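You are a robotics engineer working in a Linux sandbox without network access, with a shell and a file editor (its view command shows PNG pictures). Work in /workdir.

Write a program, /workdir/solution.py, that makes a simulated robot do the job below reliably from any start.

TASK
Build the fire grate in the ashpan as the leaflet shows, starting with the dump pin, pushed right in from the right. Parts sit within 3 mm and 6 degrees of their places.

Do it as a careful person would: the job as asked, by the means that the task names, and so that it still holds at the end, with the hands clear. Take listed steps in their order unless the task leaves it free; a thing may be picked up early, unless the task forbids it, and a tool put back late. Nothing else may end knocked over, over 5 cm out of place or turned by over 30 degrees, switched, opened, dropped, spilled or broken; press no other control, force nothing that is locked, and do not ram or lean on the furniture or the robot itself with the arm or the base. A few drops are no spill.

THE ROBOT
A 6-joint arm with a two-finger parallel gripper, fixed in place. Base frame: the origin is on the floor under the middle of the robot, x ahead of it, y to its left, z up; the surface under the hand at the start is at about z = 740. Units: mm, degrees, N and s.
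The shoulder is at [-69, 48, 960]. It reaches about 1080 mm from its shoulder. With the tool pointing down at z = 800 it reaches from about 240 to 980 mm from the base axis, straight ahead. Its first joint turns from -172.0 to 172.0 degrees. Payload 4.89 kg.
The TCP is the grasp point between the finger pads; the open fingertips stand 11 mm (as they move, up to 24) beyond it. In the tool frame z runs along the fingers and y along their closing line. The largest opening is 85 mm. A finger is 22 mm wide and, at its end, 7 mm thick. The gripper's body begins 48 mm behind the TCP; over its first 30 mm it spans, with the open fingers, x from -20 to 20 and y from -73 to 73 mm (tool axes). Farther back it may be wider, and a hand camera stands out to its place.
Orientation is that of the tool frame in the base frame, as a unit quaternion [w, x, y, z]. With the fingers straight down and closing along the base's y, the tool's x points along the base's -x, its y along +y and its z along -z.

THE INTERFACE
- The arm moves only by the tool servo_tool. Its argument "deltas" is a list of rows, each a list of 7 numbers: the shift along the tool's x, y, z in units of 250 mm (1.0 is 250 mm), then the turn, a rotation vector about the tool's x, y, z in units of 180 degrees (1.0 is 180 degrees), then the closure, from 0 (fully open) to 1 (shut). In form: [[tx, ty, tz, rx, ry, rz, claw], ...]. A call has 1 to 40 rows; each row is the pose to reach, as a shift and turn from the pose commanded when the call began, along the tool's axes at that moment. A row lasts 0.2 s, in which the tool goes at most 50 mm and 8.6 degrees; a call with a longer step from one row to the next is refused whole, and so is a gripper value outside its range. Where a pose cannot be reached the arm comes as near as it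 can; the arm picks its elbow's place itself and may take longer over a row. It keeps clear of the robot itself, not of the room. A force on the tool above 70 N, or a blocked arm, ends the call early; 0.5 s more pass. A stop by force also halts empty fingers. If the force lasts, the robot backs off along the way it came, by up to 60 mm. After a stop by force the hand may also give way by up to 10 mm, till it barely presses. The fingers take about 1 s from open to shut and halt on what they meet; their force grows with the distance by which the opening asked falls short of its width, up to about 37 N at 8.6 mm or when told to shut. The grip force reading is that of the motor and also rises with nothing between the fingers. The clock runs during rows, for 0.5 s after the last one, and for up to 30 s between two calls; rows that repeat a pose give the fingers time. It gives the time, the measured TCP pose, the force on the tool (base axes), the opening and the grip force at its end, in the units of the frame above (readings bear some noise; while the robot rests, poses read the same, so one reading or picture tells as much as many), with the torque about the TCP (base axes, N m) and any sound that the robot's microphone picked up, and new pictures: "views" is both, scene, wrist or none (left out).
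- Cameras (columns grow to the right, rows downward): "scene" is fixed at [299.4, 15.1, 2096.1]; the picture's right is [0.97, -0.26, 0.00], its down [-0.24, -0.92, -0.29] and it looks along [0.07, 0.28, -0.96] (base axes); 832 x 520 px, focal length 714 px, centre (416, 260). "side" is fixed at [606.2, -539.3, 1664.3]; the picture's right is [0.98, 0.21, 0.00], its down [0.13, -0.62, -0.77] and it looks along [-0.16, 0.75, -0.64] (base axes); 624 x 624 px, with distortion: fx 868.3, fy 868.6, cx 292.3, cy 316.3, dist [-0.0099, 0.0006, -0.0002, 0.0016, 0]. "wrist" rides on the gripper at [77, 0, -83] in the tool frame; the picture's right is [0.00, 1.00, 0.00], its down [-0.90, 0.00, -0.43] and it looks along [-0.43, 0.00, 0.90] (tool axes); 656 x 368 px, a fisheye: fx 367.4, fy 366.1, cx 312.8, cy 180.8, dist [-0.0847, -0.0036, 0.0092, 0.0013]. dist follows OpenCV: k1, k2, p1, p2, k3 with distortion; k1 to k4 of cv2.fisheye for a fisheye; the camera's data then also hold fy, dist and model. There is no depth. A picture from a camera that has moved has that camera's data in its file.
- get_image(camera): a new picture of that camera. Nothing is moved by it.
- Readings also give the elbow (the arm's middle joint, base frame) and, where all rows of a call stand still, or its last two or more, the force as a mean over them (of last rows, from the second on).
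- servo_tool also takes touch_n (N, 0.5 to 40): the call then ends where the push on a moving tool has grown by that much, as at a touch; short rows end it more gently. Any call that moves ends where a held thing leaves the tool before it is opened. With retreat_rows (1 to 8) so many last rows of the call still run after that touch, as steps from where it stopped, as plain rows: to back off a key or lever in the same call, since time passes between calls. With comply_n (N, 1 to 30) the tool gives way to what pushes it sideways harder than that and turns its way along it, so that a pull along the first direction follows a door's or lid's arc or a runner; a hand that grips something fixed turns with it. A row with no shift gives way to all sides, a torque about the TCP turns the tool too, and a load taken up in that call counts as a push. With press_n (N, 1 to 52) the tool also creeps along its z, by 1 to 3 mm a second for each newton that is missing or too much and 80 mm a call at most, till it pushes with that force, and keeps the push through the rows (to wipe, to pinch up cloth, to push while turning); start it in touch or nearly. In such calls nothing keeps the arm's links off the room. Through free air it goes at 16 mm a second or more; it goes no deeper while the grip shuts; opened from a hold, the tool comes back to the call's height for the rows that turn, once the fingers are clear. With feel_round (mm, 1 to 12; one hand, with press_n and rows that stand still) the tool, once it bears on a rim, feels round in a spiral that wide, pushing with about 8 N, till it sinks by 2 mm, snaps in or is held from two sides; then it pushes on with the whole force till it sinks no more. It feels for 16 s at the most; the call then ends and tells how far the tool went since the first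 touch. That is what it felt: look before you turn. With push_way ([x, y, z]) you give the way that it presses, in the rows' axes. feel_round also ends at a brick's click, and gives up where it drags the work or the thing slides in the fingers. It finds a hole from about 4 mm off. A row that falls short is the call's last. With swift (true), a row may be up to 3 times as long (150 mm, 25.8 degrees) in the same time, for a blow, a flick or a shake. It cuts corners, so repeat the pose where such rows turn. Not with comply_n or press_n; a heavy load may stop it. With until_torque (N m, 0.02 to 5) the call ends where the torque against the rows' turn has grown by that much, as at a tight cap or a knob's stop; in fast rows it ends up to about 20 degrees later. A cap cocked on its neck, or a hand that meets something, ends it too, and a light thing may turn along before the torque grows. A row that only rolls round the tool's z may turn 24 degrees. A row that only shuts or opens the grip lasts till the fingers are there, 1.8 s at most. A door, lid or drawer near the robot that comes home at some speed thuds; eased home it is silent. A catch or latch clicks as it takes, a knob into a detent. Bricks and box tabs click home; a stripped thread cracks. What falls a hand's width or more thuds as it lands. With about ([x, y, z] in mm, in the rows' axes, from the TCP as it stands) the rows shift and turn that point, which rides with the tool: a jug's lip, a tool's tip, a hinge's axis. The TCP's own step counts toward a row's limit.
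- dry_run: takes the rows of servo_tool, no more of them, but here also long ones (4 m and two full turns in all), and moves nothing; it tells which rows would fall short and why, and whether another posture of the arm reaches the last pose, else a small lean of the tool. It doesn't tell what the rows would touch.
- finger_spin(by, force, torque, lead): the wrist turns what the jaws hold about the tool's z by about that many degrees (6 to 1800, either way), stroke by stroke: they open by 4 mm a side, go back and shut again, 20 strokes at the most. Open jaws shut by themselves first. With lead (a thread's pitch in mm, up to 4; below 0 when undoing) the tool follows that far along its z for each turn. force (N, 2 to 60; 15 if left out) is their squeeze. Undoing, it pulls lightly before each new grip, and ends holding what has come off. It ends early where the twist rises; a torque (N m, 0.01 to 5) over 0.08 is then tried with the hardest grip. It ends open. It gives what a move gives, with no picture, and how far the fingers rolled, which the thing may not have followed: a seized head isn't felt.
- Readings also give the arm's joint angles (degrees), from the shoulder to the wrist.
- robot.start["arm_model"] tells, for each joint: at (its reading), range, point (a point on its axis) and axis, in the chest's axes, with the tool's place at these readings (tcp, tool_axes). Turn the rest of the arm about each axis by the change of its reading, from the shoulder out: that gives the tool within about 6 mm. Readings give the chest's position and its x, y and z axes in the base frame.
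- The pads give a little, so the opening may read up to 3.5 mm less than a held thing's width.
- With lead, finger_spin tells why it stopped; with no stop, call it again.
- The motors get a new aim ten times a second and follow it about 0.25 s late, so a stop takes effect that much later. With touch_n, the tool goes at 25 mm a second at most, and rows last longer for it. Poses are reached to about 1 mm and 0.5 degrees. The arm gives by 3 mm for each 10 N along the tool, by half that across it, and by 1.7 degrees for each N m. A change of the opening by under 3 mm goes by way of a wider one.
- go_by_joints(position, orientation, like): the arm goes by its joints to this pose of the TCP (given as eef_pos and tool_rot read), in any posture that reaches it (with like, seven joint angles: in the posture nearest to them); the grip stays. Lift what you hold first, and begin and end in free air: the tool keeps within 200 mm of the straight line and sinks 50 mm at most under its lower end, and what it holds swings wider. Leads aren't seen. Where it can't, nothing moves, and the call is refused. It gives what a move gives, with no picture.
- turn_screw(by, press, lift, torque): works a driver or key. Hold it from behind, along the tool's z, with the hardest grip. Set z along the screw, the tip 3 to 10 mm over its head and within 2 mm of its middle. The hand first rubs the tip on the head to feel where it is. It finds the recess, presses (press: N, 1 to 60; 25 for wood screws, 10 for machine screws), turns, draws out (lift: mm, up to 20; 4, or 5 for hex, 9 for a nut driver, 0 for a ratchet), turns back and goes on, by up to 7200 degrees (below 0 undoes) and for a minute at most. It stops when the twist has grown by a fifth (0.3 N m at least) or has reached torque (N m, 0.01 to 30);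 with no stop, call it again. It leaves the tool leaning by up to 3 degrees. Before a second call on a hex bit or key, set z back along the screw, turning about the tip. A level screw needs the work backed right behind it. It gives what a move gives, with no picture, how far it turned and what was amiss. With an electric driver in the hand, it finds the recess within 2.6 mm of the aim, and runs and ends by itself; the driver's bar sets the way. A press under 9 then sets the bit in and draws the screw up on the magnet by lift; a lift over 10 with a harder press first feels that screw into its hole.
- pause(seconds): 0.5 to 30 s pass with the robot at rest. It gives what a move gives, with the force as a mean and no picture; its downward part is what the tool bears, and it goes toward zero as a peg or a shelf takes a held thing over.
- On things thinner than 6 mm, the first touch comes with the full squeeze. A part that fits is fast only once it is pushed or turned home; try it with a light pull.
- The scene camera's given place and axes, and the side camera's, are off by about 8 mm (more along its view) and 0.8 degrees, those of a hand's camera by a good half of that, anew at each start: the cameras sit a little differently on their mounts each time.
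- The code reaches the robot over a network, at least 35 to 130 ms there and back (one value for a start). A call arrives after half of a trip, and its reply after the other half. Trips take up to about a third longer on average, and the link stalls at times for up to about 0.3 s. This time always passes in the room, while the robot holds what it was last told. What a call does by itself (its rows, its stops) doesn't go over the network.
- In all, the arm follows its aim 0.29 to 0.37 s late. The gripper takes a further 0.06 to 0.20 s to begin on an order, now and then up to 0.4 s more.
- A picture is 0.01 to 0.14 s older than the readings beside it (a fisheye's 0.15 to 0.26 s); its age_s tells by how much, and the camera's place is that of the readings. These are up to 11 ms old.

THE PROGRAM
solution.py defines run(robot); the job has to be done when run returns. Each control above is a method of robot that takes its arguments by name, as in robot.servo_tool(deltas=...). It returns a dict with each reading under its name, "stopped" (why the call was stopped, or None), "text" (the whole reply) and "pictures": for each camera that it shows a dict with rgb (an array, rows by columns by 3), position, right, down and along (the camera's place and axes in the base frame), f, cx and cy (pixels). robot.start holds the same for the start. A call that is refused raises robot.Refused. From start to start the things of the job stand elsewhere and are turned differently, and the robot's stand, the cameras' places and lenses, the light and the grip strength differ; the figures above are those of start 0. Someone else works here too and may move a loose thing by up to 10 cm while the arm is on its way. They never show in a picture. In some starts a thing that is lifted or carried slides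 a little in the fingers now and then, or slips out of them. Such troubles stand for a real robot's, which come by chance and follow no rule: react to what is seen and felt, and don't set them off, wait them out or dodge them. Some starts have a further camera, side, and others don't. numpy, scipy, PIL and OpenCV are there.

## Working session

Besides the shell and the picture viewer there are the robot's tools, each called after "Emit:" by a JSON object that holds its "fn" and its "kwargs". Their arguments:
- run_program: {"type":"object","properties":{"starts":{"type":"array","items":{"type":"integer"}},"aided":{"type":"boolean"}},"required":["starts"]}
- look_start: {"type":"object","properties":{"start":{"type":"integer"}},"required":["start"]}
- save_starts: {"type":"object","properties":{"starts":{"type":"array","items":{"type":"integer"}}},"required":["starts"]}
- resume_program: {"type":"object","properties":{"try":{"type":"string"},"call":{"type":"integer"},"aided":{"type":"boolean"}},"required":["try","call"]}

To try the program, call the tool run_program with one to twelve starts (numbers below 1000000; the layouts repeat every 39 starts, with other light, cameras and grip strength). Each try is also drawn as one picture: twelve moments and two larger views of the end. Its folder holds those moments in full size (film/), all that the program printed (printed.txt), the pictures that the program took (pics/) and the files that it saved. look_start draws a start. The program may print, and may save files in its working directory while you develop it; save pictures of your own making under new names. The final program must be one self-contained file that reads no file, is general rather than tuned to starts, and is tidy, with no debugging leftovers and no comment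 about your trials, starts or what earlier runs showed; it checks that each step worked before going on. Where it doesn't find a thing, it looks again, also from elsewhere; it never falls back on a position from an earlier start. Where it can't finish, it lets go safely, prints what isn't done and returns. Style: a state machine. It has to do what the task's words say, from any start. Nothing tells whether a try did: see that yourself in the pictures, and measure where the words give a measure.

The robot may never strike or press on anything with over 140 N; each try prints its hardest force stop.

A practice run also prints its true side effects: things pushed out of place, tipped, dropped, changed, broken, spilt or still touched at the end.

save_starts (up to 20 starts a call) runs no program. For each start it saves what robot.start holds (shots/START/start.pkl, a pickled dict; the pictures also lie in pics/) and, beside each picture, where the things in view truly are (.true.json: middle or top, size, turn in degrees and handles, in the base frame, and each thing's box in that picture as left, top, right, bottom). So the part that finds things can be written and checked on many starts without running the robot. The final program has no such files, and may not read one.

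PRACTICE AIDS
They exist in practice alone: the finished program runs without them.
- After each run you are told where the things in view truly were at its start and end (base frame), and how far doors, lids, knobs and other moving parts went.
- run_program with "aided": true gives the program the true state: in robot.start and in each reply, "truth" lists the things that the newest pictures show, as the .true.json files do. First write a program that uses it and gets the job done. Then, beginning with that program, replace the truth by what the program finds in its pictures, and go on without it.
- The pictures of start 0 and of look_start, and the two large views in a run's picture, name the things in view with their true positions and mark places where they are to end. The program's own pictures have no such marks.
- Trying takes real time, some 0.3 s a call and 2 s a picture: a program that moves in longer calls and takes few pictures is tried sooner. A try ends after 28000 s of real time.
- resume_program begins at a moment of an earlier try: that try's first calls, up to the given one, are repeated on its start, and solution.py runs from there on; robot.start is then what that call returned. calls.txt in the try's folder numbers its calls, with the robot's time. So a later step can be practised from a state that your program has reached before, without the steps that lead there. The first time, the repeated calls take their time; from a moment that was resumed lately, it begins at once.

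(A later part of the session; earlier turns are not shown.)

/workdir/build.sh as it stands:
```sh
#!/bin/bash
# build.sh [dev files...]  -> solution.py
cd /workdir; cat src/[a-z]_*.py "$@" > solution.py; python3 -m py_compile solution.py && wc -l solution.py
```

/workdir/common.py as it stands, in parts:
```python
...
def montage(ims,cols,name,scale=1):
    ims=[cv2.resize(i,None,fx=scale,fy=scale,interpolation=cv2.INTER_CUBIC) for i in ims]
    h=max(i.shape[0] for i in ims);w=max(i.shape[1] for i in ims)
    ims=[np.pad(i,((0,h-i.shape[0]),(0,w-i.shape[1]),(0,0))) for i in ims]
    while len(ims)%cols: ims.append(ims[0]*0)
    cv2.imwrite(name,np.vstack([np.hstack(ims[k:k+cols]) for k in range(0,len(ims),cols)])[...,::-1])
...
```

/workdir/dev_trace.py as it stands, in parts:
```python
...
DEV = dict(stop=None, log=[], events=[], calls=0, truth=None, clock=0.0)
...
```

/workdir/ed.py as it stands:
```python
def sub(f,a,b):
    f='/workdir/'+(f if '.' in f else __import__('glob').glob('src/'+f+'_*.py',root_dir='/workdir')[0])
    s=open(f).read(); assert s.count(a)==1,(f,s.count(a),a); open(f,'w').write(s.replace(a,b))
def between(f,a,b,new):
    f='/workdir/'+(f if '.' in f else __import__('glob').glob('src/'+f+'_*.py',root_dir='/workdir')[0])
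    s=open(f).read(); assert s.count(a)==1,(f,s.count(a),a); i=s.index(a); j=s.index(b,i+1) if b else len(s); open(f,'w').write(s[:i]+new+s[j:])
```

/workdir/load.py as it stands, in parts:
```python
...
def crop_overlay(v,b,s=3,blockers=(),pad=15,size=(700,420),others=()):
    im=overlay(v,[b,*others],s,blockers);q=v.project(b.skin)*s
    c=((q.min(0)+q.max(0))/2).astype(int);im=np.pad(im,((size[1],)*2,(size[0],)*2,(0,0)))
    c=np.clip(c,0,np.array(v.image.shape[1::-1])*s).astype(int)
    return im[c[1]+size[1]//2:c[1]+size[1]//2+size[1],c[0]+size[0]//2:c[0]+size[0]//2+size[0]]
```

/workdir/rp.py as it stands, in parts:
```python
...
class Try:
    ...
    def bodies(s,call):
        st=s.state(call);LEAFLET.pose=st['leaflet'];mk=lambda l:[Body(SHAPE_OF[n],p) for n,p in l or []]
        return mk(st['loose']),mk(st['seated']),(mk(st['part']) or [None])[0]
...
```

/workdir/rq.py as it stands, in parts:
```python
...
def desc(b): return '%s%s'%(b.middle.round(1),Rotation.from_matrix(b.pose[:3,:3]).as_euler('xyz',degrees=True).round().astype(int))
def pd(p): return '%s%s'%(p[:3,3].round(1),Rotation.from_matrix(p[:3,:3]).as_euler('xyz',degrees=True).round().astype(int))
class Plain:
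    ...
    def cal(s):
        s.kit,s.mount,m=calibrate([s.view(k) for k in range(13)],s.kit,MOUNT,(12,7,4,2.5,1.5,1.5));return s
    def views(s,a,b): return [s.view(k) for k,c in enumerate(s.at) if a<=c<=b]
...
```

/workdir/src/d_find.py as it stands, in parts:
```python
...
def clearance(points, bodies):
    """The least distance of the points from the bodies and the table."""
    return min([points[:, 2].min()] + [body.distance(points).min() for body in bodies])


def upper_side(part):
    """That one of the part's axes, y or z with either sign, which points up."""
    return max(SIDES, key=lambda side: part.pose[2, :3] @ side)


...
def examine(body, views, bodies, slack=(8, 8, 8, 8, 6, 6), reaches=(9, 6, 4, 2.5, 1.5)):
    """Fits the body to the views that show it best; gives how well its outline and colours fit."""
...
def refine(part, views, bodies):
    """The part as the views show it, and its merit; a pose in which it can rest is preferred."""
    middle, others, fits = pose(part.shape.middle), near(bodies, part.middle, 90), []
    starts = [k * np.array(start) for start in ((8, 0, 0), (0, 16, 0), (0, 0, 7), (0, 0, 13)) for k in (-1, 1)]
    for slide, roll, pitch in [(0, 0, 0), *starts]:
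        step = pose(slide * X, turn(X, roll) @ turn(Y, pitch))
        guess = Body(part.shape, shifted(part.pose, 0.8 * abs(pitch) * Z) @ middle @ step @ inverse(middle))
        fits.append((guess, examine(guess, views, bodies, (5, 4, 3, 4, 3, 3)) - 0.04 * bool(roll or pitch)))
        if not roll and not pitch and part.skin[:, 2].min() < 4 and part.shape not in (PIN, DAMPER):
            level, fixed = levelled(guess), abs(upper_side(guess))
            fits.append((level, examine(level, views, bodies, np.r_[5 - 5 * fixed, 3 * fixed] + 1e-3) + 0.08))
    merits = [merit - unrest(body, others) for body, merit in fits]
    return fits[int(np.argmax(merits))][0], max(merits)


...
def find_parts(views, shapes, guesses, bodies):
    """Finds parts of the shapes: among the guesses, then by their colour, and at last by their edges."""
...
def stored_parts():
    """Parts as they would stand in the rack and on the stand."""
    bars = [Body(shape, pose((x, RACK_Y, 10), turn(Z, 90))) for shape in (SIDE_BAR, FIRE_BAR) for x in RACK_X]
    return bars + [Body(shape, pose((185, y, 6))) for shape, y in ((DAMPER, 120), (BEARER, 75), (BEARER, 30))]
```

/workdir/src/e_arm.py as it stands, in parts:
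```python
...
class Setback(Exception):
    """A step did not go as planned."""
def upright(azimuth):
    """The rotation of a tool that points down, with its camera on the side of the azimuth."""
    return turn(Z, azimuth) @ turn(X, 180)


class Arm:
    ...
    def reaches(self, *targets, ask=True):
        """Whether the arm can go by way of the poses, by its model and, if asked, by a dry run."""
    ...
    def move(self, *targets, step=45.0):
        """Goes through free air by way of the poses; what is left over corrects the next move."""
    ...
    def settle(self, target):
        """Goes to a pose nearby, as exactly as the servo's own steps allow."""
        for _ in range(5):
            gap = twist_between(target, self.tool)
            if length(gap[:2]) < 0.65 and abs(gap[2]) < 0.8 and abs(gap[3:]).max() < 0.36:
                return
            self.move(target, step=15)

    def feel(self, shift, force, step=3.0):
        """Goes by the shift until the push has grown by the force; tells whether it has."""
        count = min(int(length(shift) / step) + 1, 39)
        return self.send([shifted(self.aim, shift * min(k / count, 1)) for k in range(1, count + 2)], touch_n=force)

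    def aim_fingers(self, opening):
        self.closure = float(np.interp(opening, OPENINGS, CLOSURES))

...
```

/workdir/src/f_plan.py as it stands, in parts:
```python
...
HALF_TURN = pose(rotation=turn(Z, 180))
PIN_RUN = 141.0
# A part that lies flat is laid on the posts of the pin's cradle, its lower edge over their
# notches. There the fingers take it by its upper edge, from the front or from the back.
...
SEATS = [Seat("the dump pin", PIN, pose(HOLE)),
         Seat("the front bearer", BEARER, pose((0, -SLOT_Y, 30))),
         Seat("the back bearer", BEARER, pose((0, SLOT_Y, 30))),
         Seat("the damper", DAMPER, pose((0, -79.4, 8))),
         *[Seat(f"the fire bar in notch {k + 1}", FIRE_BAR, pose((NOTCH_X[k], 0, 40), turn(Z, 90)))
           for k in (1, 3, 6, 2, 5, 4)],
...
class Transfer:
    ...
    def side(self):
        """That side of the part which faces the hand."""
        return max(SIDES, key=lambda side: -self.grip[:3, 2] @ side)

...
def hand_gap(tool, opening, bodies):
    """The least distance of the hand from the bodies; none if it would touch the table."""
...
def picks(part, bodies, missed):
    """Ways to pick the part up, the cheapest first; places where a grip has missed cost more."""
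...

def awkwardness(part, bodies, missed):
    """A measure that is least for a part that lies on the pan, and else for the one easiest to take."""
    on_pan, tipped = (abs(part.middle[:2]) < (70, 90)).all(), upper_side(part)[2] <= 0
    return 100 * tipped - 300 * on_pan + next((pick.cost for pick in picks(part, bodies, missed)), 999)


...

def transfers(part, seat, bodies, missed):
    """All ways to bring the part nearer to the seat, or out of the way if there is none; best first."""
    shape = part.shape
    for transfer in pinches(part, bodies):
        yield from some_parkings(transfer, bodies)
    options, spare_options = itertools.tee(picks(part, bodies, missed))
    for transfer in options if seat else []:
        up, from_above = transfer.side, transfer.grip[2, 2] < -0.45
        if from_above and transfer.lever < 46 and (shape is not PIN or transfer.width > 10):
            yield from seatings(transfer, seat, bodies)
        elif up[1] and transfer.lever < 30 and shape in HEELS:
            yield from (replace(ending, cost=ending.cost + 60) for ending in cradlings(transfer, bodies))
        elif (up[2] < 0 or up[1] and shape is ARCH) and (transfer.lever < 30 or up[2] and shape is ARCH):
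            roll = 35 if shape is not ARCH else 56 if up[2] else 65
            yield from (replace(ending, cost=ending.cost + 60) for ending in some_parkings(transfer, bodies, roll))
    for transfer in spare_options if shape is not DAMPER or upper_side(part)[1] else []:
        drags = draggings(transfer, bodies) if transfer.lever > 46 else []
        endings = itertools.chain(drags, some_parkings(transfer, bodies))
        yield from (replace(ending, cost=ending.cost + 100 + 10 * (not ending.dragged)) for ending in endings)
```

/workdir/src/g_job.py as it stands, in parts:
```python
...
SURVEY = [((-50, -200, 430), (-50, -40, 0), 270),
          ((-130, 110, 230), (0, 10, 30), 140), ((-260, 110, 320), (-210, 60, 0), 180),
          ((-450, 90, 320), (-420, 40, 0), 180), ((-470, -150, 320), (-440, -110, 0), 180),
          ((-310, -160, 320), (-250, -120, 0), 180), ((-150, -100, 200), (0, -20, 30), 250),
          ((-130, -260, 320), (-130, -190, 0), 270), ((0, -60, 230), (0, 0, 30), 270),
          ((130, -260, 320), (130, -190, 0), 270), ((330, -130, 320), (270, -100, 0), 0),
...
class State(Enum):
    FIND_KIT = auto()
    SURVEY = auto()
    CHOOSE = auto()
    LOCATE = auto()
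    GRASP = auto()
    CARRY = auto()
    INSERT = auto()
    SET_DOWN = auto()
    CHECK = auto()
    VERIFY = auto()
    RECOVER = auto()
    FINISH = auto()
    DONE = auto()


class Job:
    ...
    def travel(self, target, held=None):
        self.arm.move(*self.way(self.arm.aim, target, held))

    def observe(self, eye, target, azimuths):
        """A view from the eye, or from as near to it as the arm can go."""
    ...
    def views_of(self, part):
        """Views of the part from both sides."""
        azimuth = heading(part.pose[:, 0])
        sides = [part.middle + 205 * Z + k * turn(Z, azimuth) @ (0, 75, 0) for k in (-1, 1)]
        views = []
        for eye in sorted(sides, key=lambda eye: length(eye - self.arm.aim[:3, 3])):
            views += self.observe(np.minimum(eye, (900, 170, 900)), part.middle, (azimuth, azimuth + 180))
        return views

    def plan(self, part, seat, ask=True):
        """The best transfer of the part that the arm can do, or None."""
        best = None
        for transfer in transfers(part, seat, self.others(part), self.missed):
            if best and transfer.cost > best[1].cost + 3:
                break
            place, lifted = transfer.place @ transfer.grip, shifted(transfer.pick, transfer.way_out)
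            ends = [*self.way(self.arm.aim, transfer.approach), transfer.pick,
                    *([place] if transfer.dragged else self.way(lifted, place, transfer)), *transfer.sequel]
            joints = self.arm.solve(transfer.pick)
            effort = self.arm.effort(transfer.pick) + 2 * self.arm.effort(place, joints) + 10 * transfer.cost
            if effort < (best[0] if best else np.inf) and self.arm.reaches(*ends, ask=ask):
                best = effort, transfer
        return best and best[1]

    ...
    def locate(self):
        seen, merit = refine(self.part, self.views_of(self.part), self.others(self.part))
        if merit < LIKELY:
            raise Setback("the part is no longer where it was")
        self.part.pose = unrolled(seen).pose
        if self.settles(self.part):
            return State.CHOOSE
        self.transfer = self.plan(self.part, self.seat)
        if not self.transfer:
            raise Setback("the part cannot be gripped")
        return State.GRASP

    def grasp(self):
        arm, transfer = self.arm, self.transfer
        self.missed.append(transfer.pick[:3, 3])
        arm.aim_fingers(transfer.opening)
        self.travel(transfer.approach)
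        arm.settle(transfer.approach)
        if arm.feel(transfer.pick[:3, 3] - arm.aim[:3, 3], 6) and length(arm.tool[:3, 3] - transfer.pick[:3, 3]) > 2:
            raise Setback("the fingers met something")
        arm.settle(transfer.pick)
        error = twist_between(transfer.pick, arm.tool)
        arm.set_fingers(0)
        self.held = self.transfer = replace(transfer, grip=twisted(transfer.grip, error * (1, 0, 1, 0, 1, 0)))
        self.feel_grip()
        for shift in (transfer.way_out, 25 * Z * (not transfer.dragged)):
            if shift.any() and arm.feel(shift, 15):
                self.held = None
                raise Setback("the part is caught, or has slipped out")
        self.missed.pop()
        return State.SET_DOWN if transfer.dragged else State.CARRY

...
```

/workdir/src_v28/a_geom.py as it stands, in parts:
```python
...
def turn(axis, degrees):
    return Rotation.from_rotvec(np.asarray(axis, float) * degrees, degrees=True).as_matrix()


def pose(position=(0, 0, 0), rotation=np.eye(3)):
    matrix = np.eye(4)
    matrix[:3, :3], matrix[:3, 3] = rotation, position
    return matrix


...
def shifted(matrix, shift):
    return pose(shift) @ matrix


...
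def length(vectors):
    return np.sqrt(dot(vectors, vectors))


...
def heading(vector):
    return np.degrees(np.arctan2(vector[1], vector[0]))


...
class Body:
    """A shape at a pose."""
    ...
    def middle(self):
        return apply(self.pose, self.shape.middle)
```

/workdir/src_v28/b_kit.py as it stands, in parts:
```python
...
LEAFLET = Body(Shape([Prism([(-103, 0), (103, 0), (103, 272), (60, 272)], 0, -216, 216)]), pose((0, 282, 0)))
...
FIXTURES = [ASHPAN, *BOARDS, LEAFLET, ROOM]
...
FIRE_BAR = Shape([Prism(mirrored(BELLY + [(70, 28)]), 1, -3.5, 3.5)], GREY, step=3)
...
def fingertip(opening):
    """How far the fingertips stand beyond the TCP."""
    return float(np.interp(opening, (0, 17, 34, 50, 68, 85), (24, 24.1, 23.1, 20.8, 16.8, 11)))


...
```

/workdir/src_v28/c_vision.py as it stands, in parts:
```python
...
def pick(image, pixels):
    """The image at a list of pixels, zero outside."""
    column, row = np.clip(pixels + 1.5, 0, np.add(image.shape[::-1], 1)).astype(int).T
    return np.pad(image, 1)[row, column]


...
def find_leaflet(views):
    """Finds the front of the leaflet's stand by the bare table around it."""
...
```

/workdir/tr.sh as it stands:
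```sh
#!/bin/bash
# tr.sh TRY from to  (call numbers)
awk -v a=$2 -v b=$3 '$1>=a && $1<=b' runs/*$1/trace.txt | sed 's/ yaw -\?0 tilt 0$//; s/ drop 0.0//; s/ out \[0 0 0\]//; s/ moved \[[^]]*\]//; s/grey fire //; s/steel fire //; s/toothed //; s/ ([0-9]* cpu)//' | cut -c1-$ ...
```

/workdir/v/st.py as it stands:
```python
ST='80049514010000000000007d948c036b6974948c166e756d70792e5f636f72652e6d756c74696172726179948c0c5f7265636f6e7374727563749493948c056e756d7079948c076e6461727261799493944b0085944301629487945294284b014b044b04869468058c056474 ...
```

View /workdir/m.png

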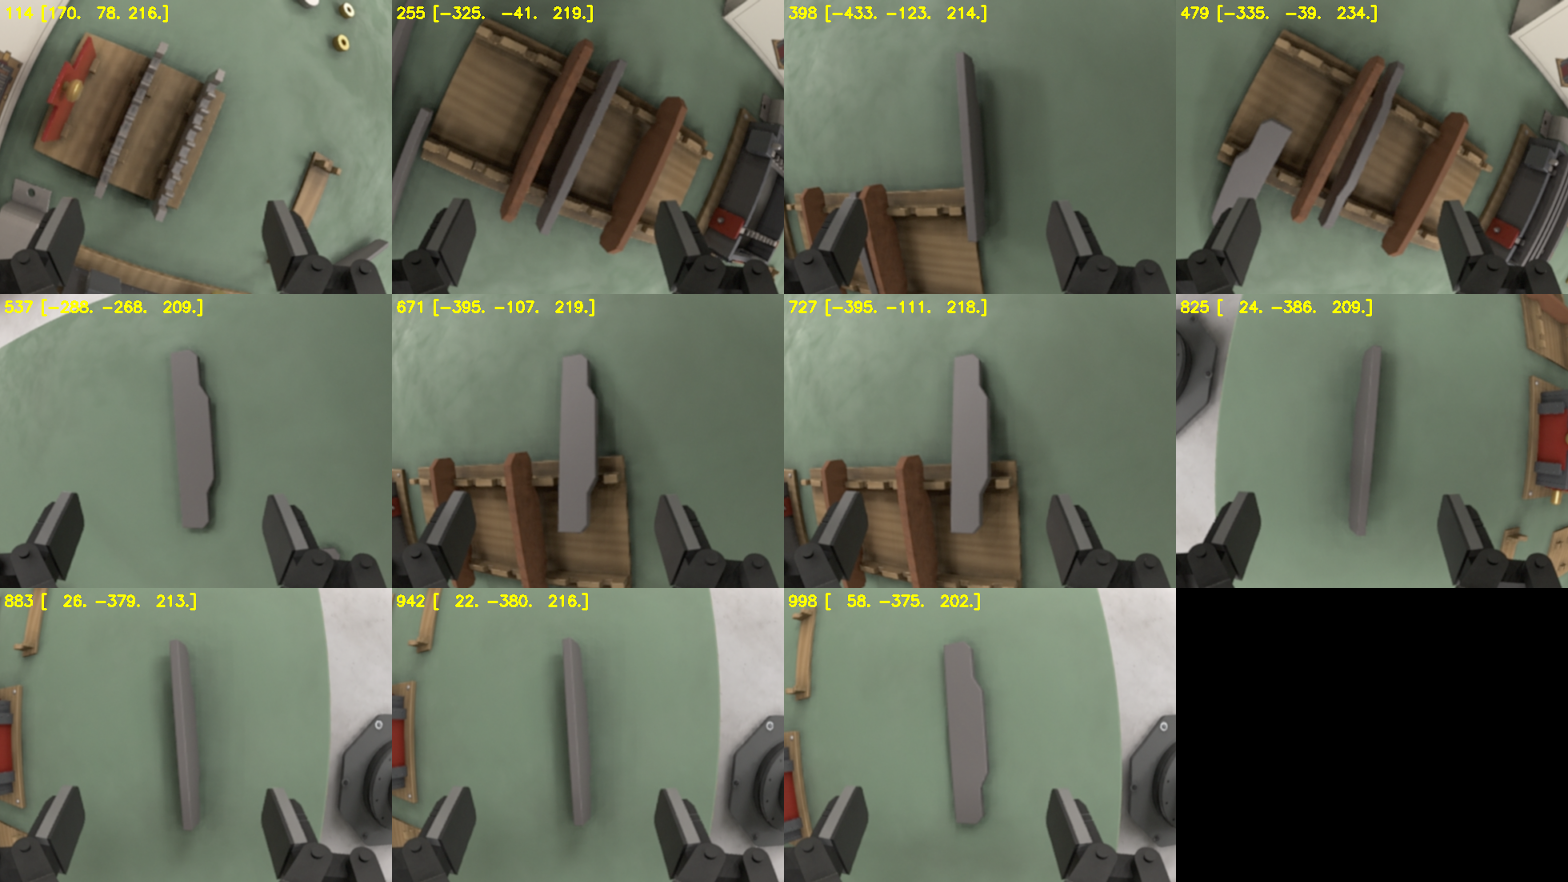

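```bash
cd /workdir && python3 - <<'E'
from rq import *
P=Plain('030_start218')
def show(a,b): print(' '.join('%s:%s%.1f'%(P.calls[k][0],P.calls[k][3][0],float(P.calls[k][1])-float(P.calls[k-1][1])) for k in range(a-1,b)))
for a,b in ((114,127),(727,739),(775,841),(883,900),(942,956),(998,1011),(1047,1110)): show(a,b)
P.cal()
for c in (825,883,942):
    vs=P.views(c-4,c);
    for roll in (0,180):
      g=Body(FIRE_BAR,pose((20,-306,14),turn(X,roll))@pose(-FIRE_BAR.middle))
      b,m=refine(g,vs,FIXTURES);print(c,len(vs),desc(b),'%.2f'%m)
E
```

```text
114:g0.1 115:d0.5 116:s2.6 117:s1.2 118:s1.2 119:s4.1 120:s1.8 121:s3.2 122:s1.4 123:s1.7 124:s1.2 125:d0.1 126:s4.6 127:g0.0
727:g0.1 728:d0.4 729:s2.8 730:s1.2 731:s4.2 732:s1.6 733:s2.3 734:s1.7 735:s1.6 736:s1.2 737:d0.1 738:s3.3 739:g0.1
775:g0.1 776:d1.0 777:s3.4 778:g0.1 779:d0.1 780:s5.6 781:s1.5 782:g0.1 783:d0.5 784:s2.7 785:s4.1 786:s1.8 787:s2.8 788:s3.9 789:s1.6 790:s1.2 791:s2.1 792:s1.4 793:s1.6 794:d0.6 795:s2.0 796:g0.1 797:d0.1 798:s2.4 799:g0.0 800:d0.4 801:d0.2 802:d0.2 803:d0.2 804:d0.5 805:d0.2 806:d0.1 807:d0.2 808:d0.1 809:d0.2 810:s3.8 811:s1.1 812:s4.0 813:s2.0 814:s2.7 815:s3.0 816:s2.0 817:s1.9 818:s1.4 819:s1.6 820:d0.6 821:s2.6 822:g0.0 823:d0.1 824:s2.6 825:g0.1 826:d0.6 827:d0.3 828:d0.1 829:s2.7 830:s4.0 831:s1.2 832:s1.2 833:s1.1 834:s1.6 835:s2.9 836:s1.6 837:s1.6 838:s1.2 839:d0.0 840:s4.6 841:g0.1
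883:g0.1 884:d0.7 885:d0.2 886:s2.9 887:s1.1 888:s1.2 889:s4.0 890:s1.2 891:s1.1 892:s1.2 893:s1.8 894:s2.3 895:s1.4 896:s1.6 897:s1.2 898:d0.0 899:s4.8 900:g0.0
942:g0.0 943:d0.4 944:d0.2 945:s3.6 946:s4.0 947:s1.7 948:s2.8 949:s2.6 950:s2.0 951:s1.9 952:s1.4 953:s1.6 954:d0.1 955:s4.7 956:g0.1
998:g0.1 999:d0.4 1000:d0.3 1001:s2.6 1002:s4.2 1003:s1.6 1004:s2.7 1005:s2.1 1006:s1.5 1007:s1.6 1008:s1.1 1009:d0.1 1010:s4.0 1011:g0.1
1047:g0.1 1048:d1.2 1049:s2.7 1050:g0.1 1051:d0.1 1052:s2.6 1053:g0.1 1054:d0.4 1055:d0.3 1056:s2.6 1057:s4.2 1058:s1.2 1059:s1.7 1060:s2.8 1061:s5.4 1062:s1.3 1063:s1.8 1064:s1.2 1065:s2.2 1066:s1.4 1067:s1.5 1068:d0.7 1069:s2.2 1070:g0.0 1071:d0.2 1072:s2.3 1073:g0.1 1074:d0.4 1075:d0.3 1076:d0.2 1077:d0.3 1078:d0.2 1079:d0.2 1080:d0.2 1081:d0.1 1082:d0.2 1083:d0.1 1084:s3.8 1085:s4.2 1086:s1.9 1087:s2.8 1088:s3.0 1089:s1.9 1090:s1.9 1091:s1.3 1092:s1.6 1093:d0.6 1094:s2.6 1095:g0.1 1096:d0.1 1097:s2.6 1098:g0.0 1099:d0.7 1100:s2.4 1101:s4.0 1102:s1.5 1103:s2.8 1104:s3.8 1105:s1.4 1106:s2.1 1107:s1.4 1108:s1.5 1109:d0.1 1110:s5.2
825 2 [  20.1 -309.7   14. ][0 0 0] 0.95
825 2 [  19.1 -309.7   14. ][-180    0   -2] 0.46
883 2 [  21.5 -312.    14. ][0 0 5] 0.85
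883 2 [  20.3 -312.    14. ][-180    0    3] 0.45
942 2 [  20.6 -312.2   14. ][0 0 5] 0.83
942 2 [  18.9 -312.2   14. ][-180    0    7] 0.44
```

```bash
cd /workdir && cp -r src src_v29 && cat > e3.py <<'E'
from ed import *
sub('d','''    for slide, roll, pitch in [(0, 0, 0), *starts]:''','''    for slide, roll, pitch in [(0, 0, 0), (0, 180, 0), *starts]:''')
sub('d','''        if not roll and not pitch and part.skin''','''        if not roll % 180 and not pitch and part.skin''')
sub('f','''def transfers(part, seat, bodies, missed):''','''def nudges(part, bodies, missed):
    """Ways to push the part with the shut fingers, the best first: the tool's pose and the way it goes.

    Best is a push that takes a leaning part back upright, and one that reaches well down its side.
    """
    options, skin = [], part.skin
    for quarter, offset in itertools.product(range(4), (0, 45, -45)):
        rotation = upright(heading(part.pose[:, 0]) + 90 * quarter)
        lane = skin[abs((skin - part.middle) @ rotation[:, 0] - offset) < 11]
        for depth, way in itertools.product((10, 6, 3, 1.5, 0) if len(lane) else (), [rotation[:, 1]]):
            tips = part.middle + offset * rotation[:, 0]
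            tips[2] = max(lane[:, 2].max() - depth, 1.5)
            tips += way * (((lane[lane[:, 2] > tips[2] - 3] - tips) @ way).min(initial=0) - 7.5 - 3)
            start = pose(tips + fingertip(0) * Z, rotation)
            if min(hand_gap(shifted(start, push * way), 0, bodies) for push in (0, NUDGE / 2, NUDGE)) > 0:
                righting = -(way @ part.pose[:3, 2]) * part.pose[2, 2]
                again = sum(length(start[:3, 3] - place) < 10 for place in missed)
                options.append((30 * again + abs(offset) / 15 - depth - 40 * righting, start, way))
                break
    return [option[1:] for option in sorted(options, key=lambda option: option[0])]


def transfers(part, seat, bodies, missed):''')
sub('f','''PIN_RUN = 141.0
''','''PIN_RUN, NUDGE = 141.0, 17.0
''')
sub('g','''    GRASP = auto()
''','''    NUDGE = auto()
    GRASP = auto()
''')
sub('g','''        if not self.transfer:
            raise Setback("the part cannot be gripped")
        return State.GRASP
''','''        return State.GRASP if self.transfer else State.NUDGE

    def nudge(self):
        """Pushes a part that cannot be gripped gently, so that it comes to lie another way."""
        arm = self.arm
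        for start, way in nudges(self.part, self.others(self.part), self.missed):
            above = shifted(start, 20 * Z)
            if arm.reaches(*self.way(arm.aim, above), start, shifted(start, NUDGE * way)):
                self.missed.append(start[:3, 3])
                arm.aim_fingers(0)
                self.travel(above)
                arm.feel(-max(min(23, start[2, 3] - fingertip(0) + 19), 0) * Z, 3, step=1.0)
                arm.feel(NUDGE * way, 7, step=1.5)
                arm.move(shifted(arm.aim, 15 * Z - 3 * way), step=15)
                break
        raise Setback("the part could not be gripped as it lay")
''')
E
python3 e3.py; cat mkresume.py | cut -c1-220; cat > t_221b.py <<'E'
from rq import *
P=Plain('030_start221').cal()
vs=P.views(318,354)
seated=[Body(s.shape,s.pose) for s in SEATS[:8]]
place,sc=find_leaflet(vs);LEAFLET.pose=place
parts=find_parts(vs,[s.shape for s in SEATS[8:]],stored_parts()+[Body(FIRE_BAR,pose((18.6,0,40),turn(Z,90)))],FIXTURES+seated)
for b in parts: print(desc(b))
part=[b for b in parts if length(b.middle[:2])<40][0]
others=FIXTURES+seated+[b for b in parts if b is not part]
part,m=refine(part,P.views(355,361),others);print(desc(part),m)
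t0=time.time()
for s,w in nudges(part,others,[]): print(pd(s),w.round(2))
print(time.time()-t0)
NAME={v:k for k,v in SHAPE_OF.items()}
st=dict(kit=P.kit,mount=P.mount,tint=P.tint,leaflet=place,loose=[(NAME[b.shape],b.pose) for b in parts],seated=[(NAME[b.shape],b.pose) for b in seated])
open('v/r221.py','w').write('RESUME=%r\n'%pickle.dumps(st).hex())
E
python3 t_221b.py
```

```text
from rp import *
T=Try(sys.argv[1]);st=[e for e in T.states if e['state']=='choose' and e['call']<=int(sys.argv[2])][-1]
open('v/st.py','w').write('RESUME=%r\n'%pickle.dumps(dict(st,tint=T.looks[-1]['tint'])).hex());print('resume at call',st['call'])
[-280.2  -35.1   29. ][ 0  0 90]
[-190.1  -35.3   28.3][ 0  0 90]
[-90.9 -75.1  14.1][  0   0 110]
[-243.4  111.3   20.3][  0   0 153]
[14.9 -0.6 59.1][-54   0  90]
[16.8 -2.3 61.9][-39   0  90] 0.7424683678345423
[-5.2 -2.4 93. ][-180    0   90] [1.   0.01 0.  ]
[-5.4 42.6 93. ][-180    0   90] [1.   0.01 0.  ]
[ -5.  -47.4  93. ][-180    0   90] [1.   0.01 0.  ]
[16.4 78.2 89. ][180   0   0] [ 0.01 -1.    0.  ]
[ 17.2 -82.8  99. ][-180    0 -180] [-0.01  1.    0.  ]
[28.1 -2.2 93. ][180   0 -90] [-1.   -0.01  0.  ]
[ 28.3 -47.2  93. ][180   0 -90] [-1.   -0.01  0.  ]
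[27.8 42.8 93. ][180   0 -90] [-1.   -0.01  0.  ]
0.18522334098815918
```

```bash
cd /workdir && cat > e4.py <<'E'
from ed import *
sub('g','arm.feel(-max(min(23, start[2, 3] - fingertip(0) + 19), 0) * Z, 3, step=1.0)','arm.feel(-23 * Z, 3, step=1.0)')
sub('f','''        lane = skin[abs((skin - part.middle) @ rotation[:, 0] - offset) < 11]
        for depth, way in itertools.product((10, 6, 3, 1.5, 0) if len(lane) else (), [rotation[:, 1]]):
            tips = part.middle + offset * rotation[:, 0]
''','''        side, way, _ = rotation.T
        lane = skin[abs((skin - part.middle) @ side - offset) < 11]
        for depth in (10, 6, 3, 1.5, 0) if len(lane) else ():
            tips = part.middle + offset * side
''')
sub('f',''' @ way).min(initial=0) - 7.5 - 3)''',''' @ way).min(initial=0) - 11)''')
E
python3 e4.py; cat > v/cap.py <<'E'
SETBACKS=5
DEV['track']=0
DEV['cap']=230
DEV['stop']=10
E
./build.sh dev_trace.py v/cap.py v/r221.py
```

```text
2010 solution.py
```

Emit:
{"fn": "resume_program", "kwargs": {"try": "030_start221", "call": 354, "aided": true}}

```text
start 221: the program ran to its end; ended at 1036 s after 232 calls; force stops 0; side effects: fire bar is still touched; picture: runs/031_start221/film.png
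truly, at the start (base frame, mm): tall side bar middle [414.0, 668.0, 768.0], turned -45.0 degrees; grey fire bar middle [519.0, 506.0, 754.0], turned -25.0 degrees; grey fire bar middle [392.0, 689.0, 764.0], turned -45.0 degrees; grey fire bar middle [435.0, 647.0, 764.0], turned -45.0 degrees; grey fire bar middle [353.0, 803.0, 754.0], turned 178.0 degrees; grey fire bar middle [499.0, 583.0, 764.0], turned -45.0 degrees; grey fire bar middle [507.0, 374.0, 754.0], turned -33.0 degrees; tall side bar middle [477.0, 605.0, 768.0], turned -45.0 degrees; toothed bearer middle [788.0, 385.0, 759.0], turned -45.0 degrees; toothed bearer middle [820.0, 417.0, 759.0], turned -45.0 degrees; red damper middle [848.0, 445.0, 779.0], turned -45.0 degrees; dump pin middle [670.0, 383.0, 750.0], turned 175.0 degrees; steel fire arch middle [543.0, 745.0, 760.0], turned -72.0 degrees; brass hanger nut middle [824.0, 187.0, 745.0], turned -45.0 degrees; brass hanger nut middle [859.0, 152.0, 745.0], turned -45.0 degrees; steel centre nut middle [880.0, 209.0, 746.0], turned -45.0 degrees
truly, at the end (base frame, mm): tall side bar middle [414.0, 668.0, 768.0], turned -45.0 degrees; grey fire bar middle [519.0, 506.0, 754.0], turned -25.0 degrees; grey fire bar middle [614.0, 516.0, 794.0], turned -45.0 degrees; grey fire bar middle [632.0, 500.0, 794.0], turned -45.0 degrees; grey fire bar middle [648.0, 484.0, 798.0], turned 135.0 degrees; grey fire bar middle [659.0, 472.0, 794.0], turned -45.0 degrees; grey fire bar middle [624.0, 508.0, 794.0], turned -45.0 degrees; tall side bar middle [477.0, 605.0, 768.0], turned -45.0 degrees; toothed bearer middle [605.0, 463.0, 783.0], turned -45.0 degrees; toothed bearer middle [669.0, 527.0, 783.0], turned -45.0 degrees; red damper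 middle [576.0, 434.0, 781.0], turned -45.0 degrees; dump pin middle [609.0, 458.0, 767.0], turned -45.0 degrees; steel fire arch middle [543.0, 745.0, 760.0], turned -72.0 degrees; fire grate leaflet middle [842.0, 679.0, 873.0], turned -45.0 degrees; brass hanger nut middle [824.0, 187.0, 745.0], turned -45.0 degrees; red clamp block middle [919.0, 248.0, 744.0], turned -52.0 degrees
NUDGE: the part could not be gripped as it lay
GRASP: the fingers met something
GRASP: the fingers met something
GRASP: the fingers met something
GRASP: call cap
Not done: the fire bar in notch 6 is not in its place.
Not done: the fire bar in notch 5 is not in its place.
Not done: the left side bar is not in its place.
Not done: the right side bar is not in its place.
Not done: the fire arch is not in its place.
seated 8 setbacks 5 clock 1030.7
```

```bash
cd /workdir && ./tr.sh 031_start221 0 300 190 | sed -E 's/(SURVEY.*loose [0-9]*);.*/\1/' | cut -c1-200 | head -30
```

```text
0 0s CHOOSE 
7 602s inspect bar q 0.72 [24.9 1.8 49.3][-38 0 90] T-est [-1.4 -2.5 -1.4] yaw -0 tilt 53
7 602s LOCATE 
11 620s feel 7 [2.3 1.9 92.6][180 0 90] F [-1.2 0.5 2.5] op 0.0 STOP 
12 622s SETBACK nudge the part could not be gripped as it lay
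55 676s SURVEY seated 8 loose 5
55 676s CHOOSE 
62 707s inspect bar q 0.72 [22.3 1.7 45.9][-21 0 90] T-est [-0.8 -2.4 -0.9] yaw -0 tilt 41
63 707s LOCATE grip [0 0 46][180 0 180] w 7.0 op 11.0 cost 48 goal [18.6 0 40][0 0 90] drop 7.0
67 723s feel 6 [3.5 1.1 92.4][-159 0 -90] F [-0.6 -0.1 0.4] op 11.5 STOP 
67 723s SETBACK grasp the fingers met something
109 772s SURVEY seated 8 loose 5
109 772s CHOOSE 
116 805s inspect bar q 0.72 [22.4 -2.2 45.5][-24 0 90] T-est [-0.4 1.5 -0.3] yaw -0 tilt 45
117 805s LOCATE grip [-9 0 46][180 0 180] w 7.0 op 11.0 cost 67 goal [18.6 0 40][0 0 90] drop 7.0
121 822s feel 6 [2.1 -11.1 92.2][-156 0 -90] F [-1.3 -0.6 1.1] op 12.0 STOP 
121 822s SETBACK grasp the fingers met something
163 871s SURVEY seated 8 loose 5
163 871s CHOOSE 
170 904s inspect bar q 0.67 [24.2 -2.3 46.4][-28 0 90] T-est [-1.2 1.7 -0.8] yaw 0 tilt 45
172 904s LOCATE grip [-11.9 0 48][180 -14 0] w 7.0 op 11.0 cost 123 goal [18.6 0 40][0 0 90] drop 7.0
174 919s feel 6 [-1.5 -15.7 93][151 -13 97] F [-0.1 0.4 1.6] op 11.4 STOP 
174 919s SETBACK grasp the fingers met something
217 973s SURVEY seated 8 loose 5
217 973s CHOOSE 
224 1011s inspect bar q 0.75 [25.2 -1.8 47.5][-31 0 90] T-est [-3.1 1.2 -1.5] yaw 0 tilt 45
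225 1011s LOCATE grip [11.9 0 48][180 -14 180] w 7.0 op 11.0 cost 124 goal [18.6 0 40][0 0 90] drop 7.0
231 1031s SETBACK grasp ^^^^^^^^^^^^^^^^^^^^^^^^^^^^^^^^
```

```bash
cd /workdir && cat > t_221c.py <<'E'
from rq import *
T=Try('031_start221');print(len(T.files),len(T.looks));T.files=T.files[-len(T.looks):]
for (a,b,c,tilt) in ((12,55,62,41),(67,109,116,45),(121,163,170,45),(174,217,224,45)):
    loose,seated,part=T.bodies(c);others=FIXTURES+seated
    sv,cv=T.views(a,b),T.views(b+1,c)
    print('true',tilt,'survey fit',desc(part),len(sv),len(cv))
    for name,vs in (('close',cv),('both',sv+cv)):
        s,m=refine(Body(FIRE_BAR,part.pose),vs,others);out=[]
        for roll in (-15,-25,-35,-45,-55):
            g=Body(FIRE_BAR,pose((16,0,58),turn(Z,90)@turn(X,roll))@pose(-FIRE_BAR.middle));mm=examine(g,vs,others,(5,4,3,4,3,3))
            out.append('%d:%.2f(%.1f)'%(Rotation.from_matrix(g.pose[:3,:3]).as_euler('xyz',degrees=True)[0],mm,clearance(g.skin,others)))
        print('  ',name,desc(s),'%.2f'%m,*out)
g=Body(FIRE_BAR,pose((16,0,58),turn(Z,90)@turn(X,-45))@pose(-FIRE_BAR.middle))
montage([crop_overlay(v,b,4,size=(700,400)) for b in (g,s) for v in cv],2,'/workdir/m.png',0.9)
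E
python3 t_221c.py; grep -n "^def fit" -A42 src/c_vision.py
```

```text
62 62
true 41 survey fit [15.8 -0.7 57.5][-41   0  90] 13 2
   close [17.2  1.7 58.9][-21   0  90] 0.72 -17:0.65(-0.3) -21:0.75(-0.6) -41:0.65(-1.7) -42:0.60(-2.2) -54:0.47(-2.7)
   both [15.7 -1.6 58.2][-41   0  90] 0.73 -18:0.53(-0.4) -40:0.70(-0.2) -41:0.72(-0.2) -41:0.74(-0.2) -50:0.61(-3.1)
true 45 survey fit [15.9 -1.1 57. ][-45   0  90] 13 2
   close [16.7 -2.2 58.3][-24   0  90] 0.72 -17:0.76(-0.3) -23:0.79(-0.4) -44:0.58(-2.0) -46:0.67(-2.0) -53:0.44(-2.9)
   both [15.5 -1.6 57.9][-45   0  90] 0.69 -17:0.56(-0.7) -26:0.53(-1.8) -44:0.72(-0.3) -44:0.70(-0.4) -45:0.61(-0.6)
true 45 survey fit [16.  -1.2 57.8][-46   0  90] 13 2
   close [17.5 -2.4 58.8][-28   0  90] 0.67 -17:0.77(-0.6) -23:0.79(-0.3) -44:0.56(-2.7) -45:0.56(-2.7) -53:0.45(-2.9)
   both [15.7 -1.2 57.8][-45   0  90] 0.77 -16:0.48(-0.9) -21:0.45(-1.2) -44:0.85(-0.4) -45:0.78(-0.6) -48:0.51(-1.4)
true 45 survey fit [15.8 -0.7 57.5][-47   0  90] 13 2
   close [18.  -1.9 59.5][-31   0  90] 0.75 -17:0.79(-0.7) -23:0.77(-0.5) -44:0.63(-2.2) -45:0.58(-2.1) -53:0.40(-2.8)
   both [15.6 -0.7 57.5][-47   0  90] 0.68 -17:0.64(-0.7) -22:0.58(0.0) -45:0.69(-0.7) -46:0.70(-0.8) -47:0.66(-1.0)
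169:def fit(body, views, blockers, slack, reaches=(7, 5, 3, 2, 1.5)):
170-    """Moves the body onto its edges in the views; gives the share of its outline that fits.
171-
172-    The slack tells how far off the body may be along and about its own axes.
173-    """
174-    guess, slack = body.pose, np.array(slack, float)
175-    matchers = [match_edges] + [match_shaft] * (body.shape is PIN)
176-    for reach in reaches:
177-        found = joined([match(view, body, blockers, reach) for view in views for match in matchers])
178-        slopes = found.slopes(body.pose)
179-        step = robust_step(slopes, found.offset, found.weight, reach, twist_between(body.pose, guess), slack)
180-        body.pose = twisted(body.pose, step)
181-    close = (abs(found.offset - slopes @ step) < 1.0) * np.minimum(found.weight / 0.12, 1)
182-    return close[found.silhouette].sum() / max(found.silhouette.sum(), 25)
183-
184-
185-def calibrate(views, kit, mount, reaches):
186-    """Fits the kit's pose and the wrist camera's mount to the fixtures in the views."""
187-    slack = np.array([30, 30, 0.001, 0.001, 0.001, 5, 8, 8, 16, 1, 1, 1])
188-    for reach in reaches:
189-        slopes, matches = [], []
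190-        for view in views:
191-            view.place(inverse(kit) @ view.tool, mount)
192-            for body in BOARDS + [ASHPAN] * (reach < 8):
193-                matches.append(match_edges(view, body, [ASHPAN] * (body is not ASHPAN), reach))
194-                slopes.append(np.hstack([matches[-1].slopes(pose()), -matches[-1].slopes(view.pose)]))
195-        found, slopes = joined(matches), np.vstack(slopes)
196-        step = robust_step(slopes, found.offset, found.weight, reach, np.zeros(12), slack)
197-        kit, mount = twisted(kit, step[:6]), twisted(mount, step[6:])
198-    for view in views:
199-        view.place(inverse(kit) @ view.tool, mount)
200-    return kit, mount, np.average(abs(found.offset - slopes @ step) < 0.7, weights=found.weight + 1e-9)
201-
202-
203-def plan_grid(low, high, step, height):
204-    xs, ys = np.meshgrid(np.arange(low[0], high[0], step), np.arange(low[1], high[1], step))
205-    return np.stack([xs, ys, np.full(xs.shape, float(height))], -1)
206-
207-
208-def match_plan(plan, grid, pattern, reach, yaws):
209-    """The pose at which a pattern, a function of points, fits a plan best, and its score."""
210-    step, best = grid[0, 1, 0] - grid[0, 0, 0], (pose(), 0.0)
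211-    half = step * round(reach / step)
```

View /workdir/m.png

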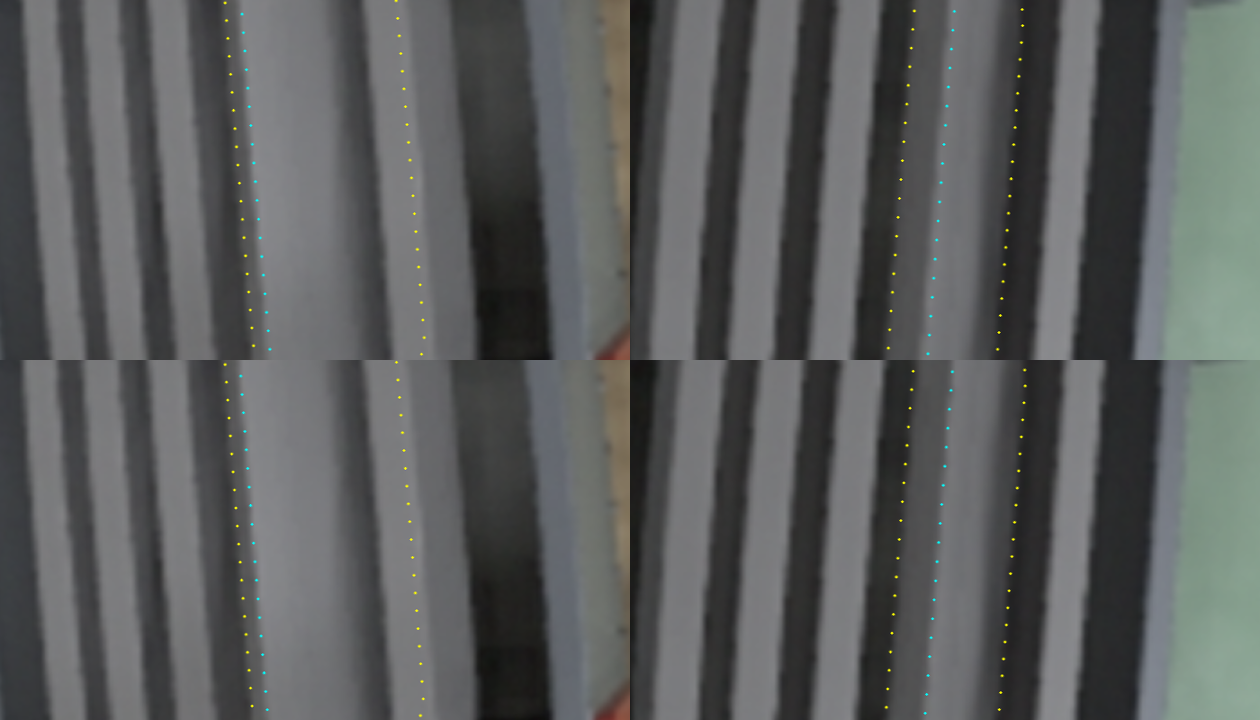

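```bash
cd /workdir && cat > e5.py <<'E'
from ed import *
sub('f','''def awkwardness(part, bodies, missed):
    """A measure that is least for a part that lies on the pan, and else for the one easiest to take."""
    on_pan, tipped = (abs(part.middle[:2]) < (70, 90)).all(), upper_side(part)[2] <= 0
    return 100 * tipped - 300 * on_pan + next((pick.cost for pick in picks(part, bodies, missed)), 999)
''','''def on_pan(part):
    return bool((abs(part.middle[:2]) < (70, 80)).all())


def awkwardness(part, bodies, missed):
    """A measure that is least for a part that lies on the pan, and else for the one easiest to take."""
    cost = next((pick.cost for pick in picks(part, bodies, missed)), 999)
    return cost + 100 * (upper_side(part)[2] <= 0) - 300 * on_pan(part)
''')
sub('g','''    def plan(self, part, seat, ask=True):''','''    def views_of_pan(self):
        return [view for eye, target, azimuth in SURVEY if target[2] for view in self.observe(eye, target, [azimuth])]

    def plan(self, part, seat, ask=True):''')
sub('g','''        views = []
        for eye, target, azimuth in SURVEY:
            views += self.observe(eye, target, [azimuth]) if target[2] else []
''','''        views = self.views_of_pan()
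''')
sub('g','''        seen, merit = refine(self.part, self.views_of(self.part), self.others(self.part))
''','''        """Looks closely at the chosen part and plans its transfer."""
        views = (self.views_of_pan() if on_pan(self.part) else []) + self.views_of(self.part)
        seen, merit = refine(self.part, views, self.others(self.part))
''')
sub('g','''                arm.feel(NUDGE * way, 7, step=1.5)
                arm.move(shifted(arm.aim, 15 * Z - 3 * way), step=15)
''','''                for _ in range(5):
                    if not arm.feel(way * (NUDGE - way @ (arm.aim - start)[:3, 3]), 4, step=1.0):
                        break
                    arm.move(shifted(arm.aim, 2 * Z))
                arm.move(shifted(arm.aim, 15 * Z), step=15)
''')
sub('g','''        """Pushes a part that cannot be gripped gently, so that it comes to lie another way."""''','''        """Pushes a part that cannot be gripped into another pose; where it resists, the fingers rise."""''')
sub('g','''            raise Setback("the fingers met something")
''','''            if not on_pan(self.part) or self.part.middle[2] < 45:
                raise Setback("the fingers met something")
            arm.move(transfer.approach, step=15)
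            return State.NUDGE
''')
E
python3 e5.py; sed -i "s/=230/=200/" v/cap.py; ./build.sh dev_trace.py v/cap.py v/r221.py
```

```text
2023 solution.py
```

Emit:
{"fn": "resume_program", "kwargs": {"try": "030_start221", "call": 354, "aided": true}}

```text
start 221: the program ran to its end; ended at 904 s after 175 calls; force stops 0; side effects: none; picture: runs/032_start221/film.png
truly, at the start (base frame, mm): tall side bar middle [414.0, 668.0, 768.0], turned -45.0 degrees; grey fire bar middle [519.0, 506.0, 754.0], turned -25.0 degrees; grey fire bar middle [392.0, 689.0, 764.0], turned -45.0 degrees; grey fire bar middle [435.0, 647.0, 764.0], turned -45.0 degrees; grey fire bar middle [353.0, 803.0, 754.0], turned 178.0 degrees; grey fire bar middle [499.0, 583.0, 764.0], turned -45.0 degrees; grey fire bar middle [507.0, 374.0, 754.0], turned -33.0 degrees; tall side bar middle [477.0, 605.0, 768.0], turned -45.0 degrees; toothed bearer middle [788.0, 385.0, 759.0], turned -45.0 degrees; toothed bearer middle [820.0, 417.0, 759.0], turned -45.0 degrees; red damper middle [848.0, 445.0, 779.0], turned -45.0 degrees; dump pin middle [670.0, 383.0, 750.0], turned 175.0 degrees; steel fire arch middle [543.0, 745.0, 760.0], turned -72.0 degrees; brass hanger nut middle [824.0, 187.0, 745.0], turned -45.0 degrees; brass hanger nut middle [859.0, 152.0, 745.0], turned -45.0 degrees; steel centre nut middle [880.0, 209.0, 746.0], turned -45.0 degrees
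truly, at the end (base frame, mm): tall side bar middle [414.0, 668.0, 768.0], turned -45.0 degrees; grey fire bar middle [641.0, 491.0, 794.0], turned -45.0 degrees; grey fire bar middle [614.0, 516.0, 794.0], turned -45.0 degrees; grey fire bar middle [633.0, 500.0, 794.0], turned -45.0 degrees; grey fire bar middle [649.0, 481.0, 794.0], turned 135.0 degrees; grey fire bar middle [658.0, 472.0, 794.0], turned -45.0 degrees; grey fire bar middle [623.0, 508.0, 794.0], turned -45.0 degrees; tall side bar middle [477.0, 605.0, 768.0], turned -45.0 degrees; toothed bearer middle [605.0, 463.0, 783.0], turned -45.0 degrees; toothed bearer middle [668.0, 527.0, 783.0], turned -45.0 degrees; red damper middle [576.0, 434.0, 781.0], turned -45.0 degrees; dump pin middle [609.0, 458.0, 767.0], turned -45.0 degrees; steel fire arch middle [543.0, 745.0, 760.0], turned -72.0 degrees; fire grate leaflet middle [842.0, 679.0, 873.0], turned -45.0 degrees; brass hanger nut middle [824.0, 187.0, 745.0], turned -45.0 degrees; steel centre nut middle [880.0, 209.0, 746.0], turned -45.0 degrees
NUDGE: the part could not be gripped as it lay
NUDGE: the part could not be gripped as it lay
seated 10 setbacks 2 clock 904.3
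```

```bash
cd /workdir && ./tr.sh 032_start221 0 300 190 | sed -E 's/(SURVEY.*loose [0-9]*);.*/\1/' | cut -c1-160 | grep -v 'CHOOSE *$' | head -30
```

```text
20 624s inspect bar q 0.60 [26.9 -0.3 48.8][-55 0 90] T-est [-0.5 -0.4 2.3] yaw -0 tilt 53
20 624s LOCATE 
24 649s feel 3 [15 80.7 83.5][180 0 0] F [1.1 0.9 0.8] op 0.0 STOP 
25 650s feel 4 [15.2 79.5 84][180 0 0] F [0.8 0.2 0.7] op 0.0 STOP 
27 654s feel 4 [14.8 74.1 86.2][180 0 0] F [-0.4 -0.1 0.7] op 0.0 STOP 
29 656s feel 4 [14.5 74 87.4][180 0 0] F [0.7 2.1 0.1] op 0.0 STOP 
31 658s feel 4 [15.2 73.7 90.2][180 0 0] F [0.5 1.8 -0.2] op 0.0 STOP 
33 661s feel 4 [14.3 73.5 91.7][-180 0 0] F [0.5 1.6 0.1] op 0.0 STOP 
35 663s SETBACK nudge the part could not be gripped as it lay
77 714s SURVEY seated 8 loose 5
97 772s inspect bar q 0.57 [24.8 -2.4 48.1][-45 0 90] T-est [0.7 1 0] yaw -0 tilt 45
97 772s LOCATE 
101 792s feel 4 [-5.2 -2.7 91.9][180 0 90] F [-1.3 0.1 3.1] op 0.2 STOP 
103 796s feel 4 [2.1 -2.6 92.9][180 0 90] F [0.5 0.5 1.1] op 0.2 STOP 
106 801s SETBACK nudge the part could not be gripped as it lay
149 855s SURVEY seated 9 loose 4
155 873s inspect bar q 0.89 [-90.8 -75.7 0][0 0 110] T-est [-0.4 0.1 0]
157 873s LOCATE grip [0 0 43][180 0 180] w 7.0 op 21.0 cost 14 goal [6.2 0 40][0 0 90] drop 10.0
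164 889s CARRY T-est [-0.1 0.7 -0.2] yaw 0 tilt 1
175 904s confirm bar q 0.90 [5.9 0.6 39.7][0 0 90] T-est [-0.2 -0.5 0.3]
```

```bash
cd /workdir && grep -n "def nudges" -A22 src/f_plan.py && grep -n "def nudge" -A20 src/g_job.py && ls runs | tail -3 && wc -l solution.py tidy_029.py
```

```text
267:def nudges(part, bodies, missed):
268-    """Ways to push the part with the shut fingers, the best first: the tool's pose and the way it goes.
269-
270-    Best is a push that takes a leaning part back upright, and one that reaches well down its side.
271-    """
272-    options, skin = [], part.skin
273-    for quarter, offset in itertools.product(range(4), (0, 45, -45)):
274-        rotation = upright(heading(part.pose[:, 0]) + 90 * quarter)
275-        side, way, _ = rotation.T
276-        lane = skin[abs((skin - part.middle) @ side - offset) < 11]
277-        for depth in (10, 6, 3, 1.5, 0) if len(lane) else ():
278-            tips = part.middle + offset * side
279-            tips[2] = max(lane[:, 2].max() - depth, 1.5)
280-            tips += way * (((lane[lane[:, 2] > tips[2] - 3] - tips) @ way).min(initial=0) - 11)
281-            start = pose(tips + fingertip(0) * Z, rotation)
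282-            if min(hand_gap(shifted(start, push * way), 0, bodies) for push in (0, NUDGE / 2, NUDGE)) > 0:
283-                righting = -(way @ part.pose[:3, 2]) * part.pose[2, 2]
284-                again = sum(length(start[:3, 3] - place) < 10 for place in missed)
285-                options.append((30 * again + abs(offset) / 15 - depth - 40 * righting, start, way))
286-                break
287-    return [option[1:] for option in sorted(options, key=lambda option: option[0])]
288-
289-
207:    def nudge(self):
208-        """Pushes a part that cannot be gripped into another pose; where it resists, the fingers rise."""
209-        arm = self.arm
210-        for start, way in nudges(self.part, self.others(self.part), self.missed):
211-            above = shifted(start, 20 * Z)
212-            if arm.reaches(*self.way(arm.aim, above), start, shifted(start, NUDGE * way)):
213-                self.missed.append(start[:3, 3])
214-                arm.aim_fingers(0)
215-                self.travel(above)
216-                arm.feel(-23 * Z, 3, step=1.0)
217-                for _ in range(5):
218-                    if not arm.feel(way * (NUDGE - way @ (arm.aim - start)[:3, 3]), 4, step=1.0):
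219-                        break
220-                    arm.move(shifted(arm.aim, 2 * Z))
221-                arm.move(shifted(arm.aim, 15 * Z), step=15)
222-                break
223-        raise Setback("the part could not be gripped as it lay")
224-
225-    def grasp(self):
226-        arm, transfer = self.arm, self.transfer
227-        self.missed.append(transfer.pick[:3, 3])
030_start221
031_start221
032_start221
  2023 solution.py
  1819 tidy_029.py
  3842 total
```

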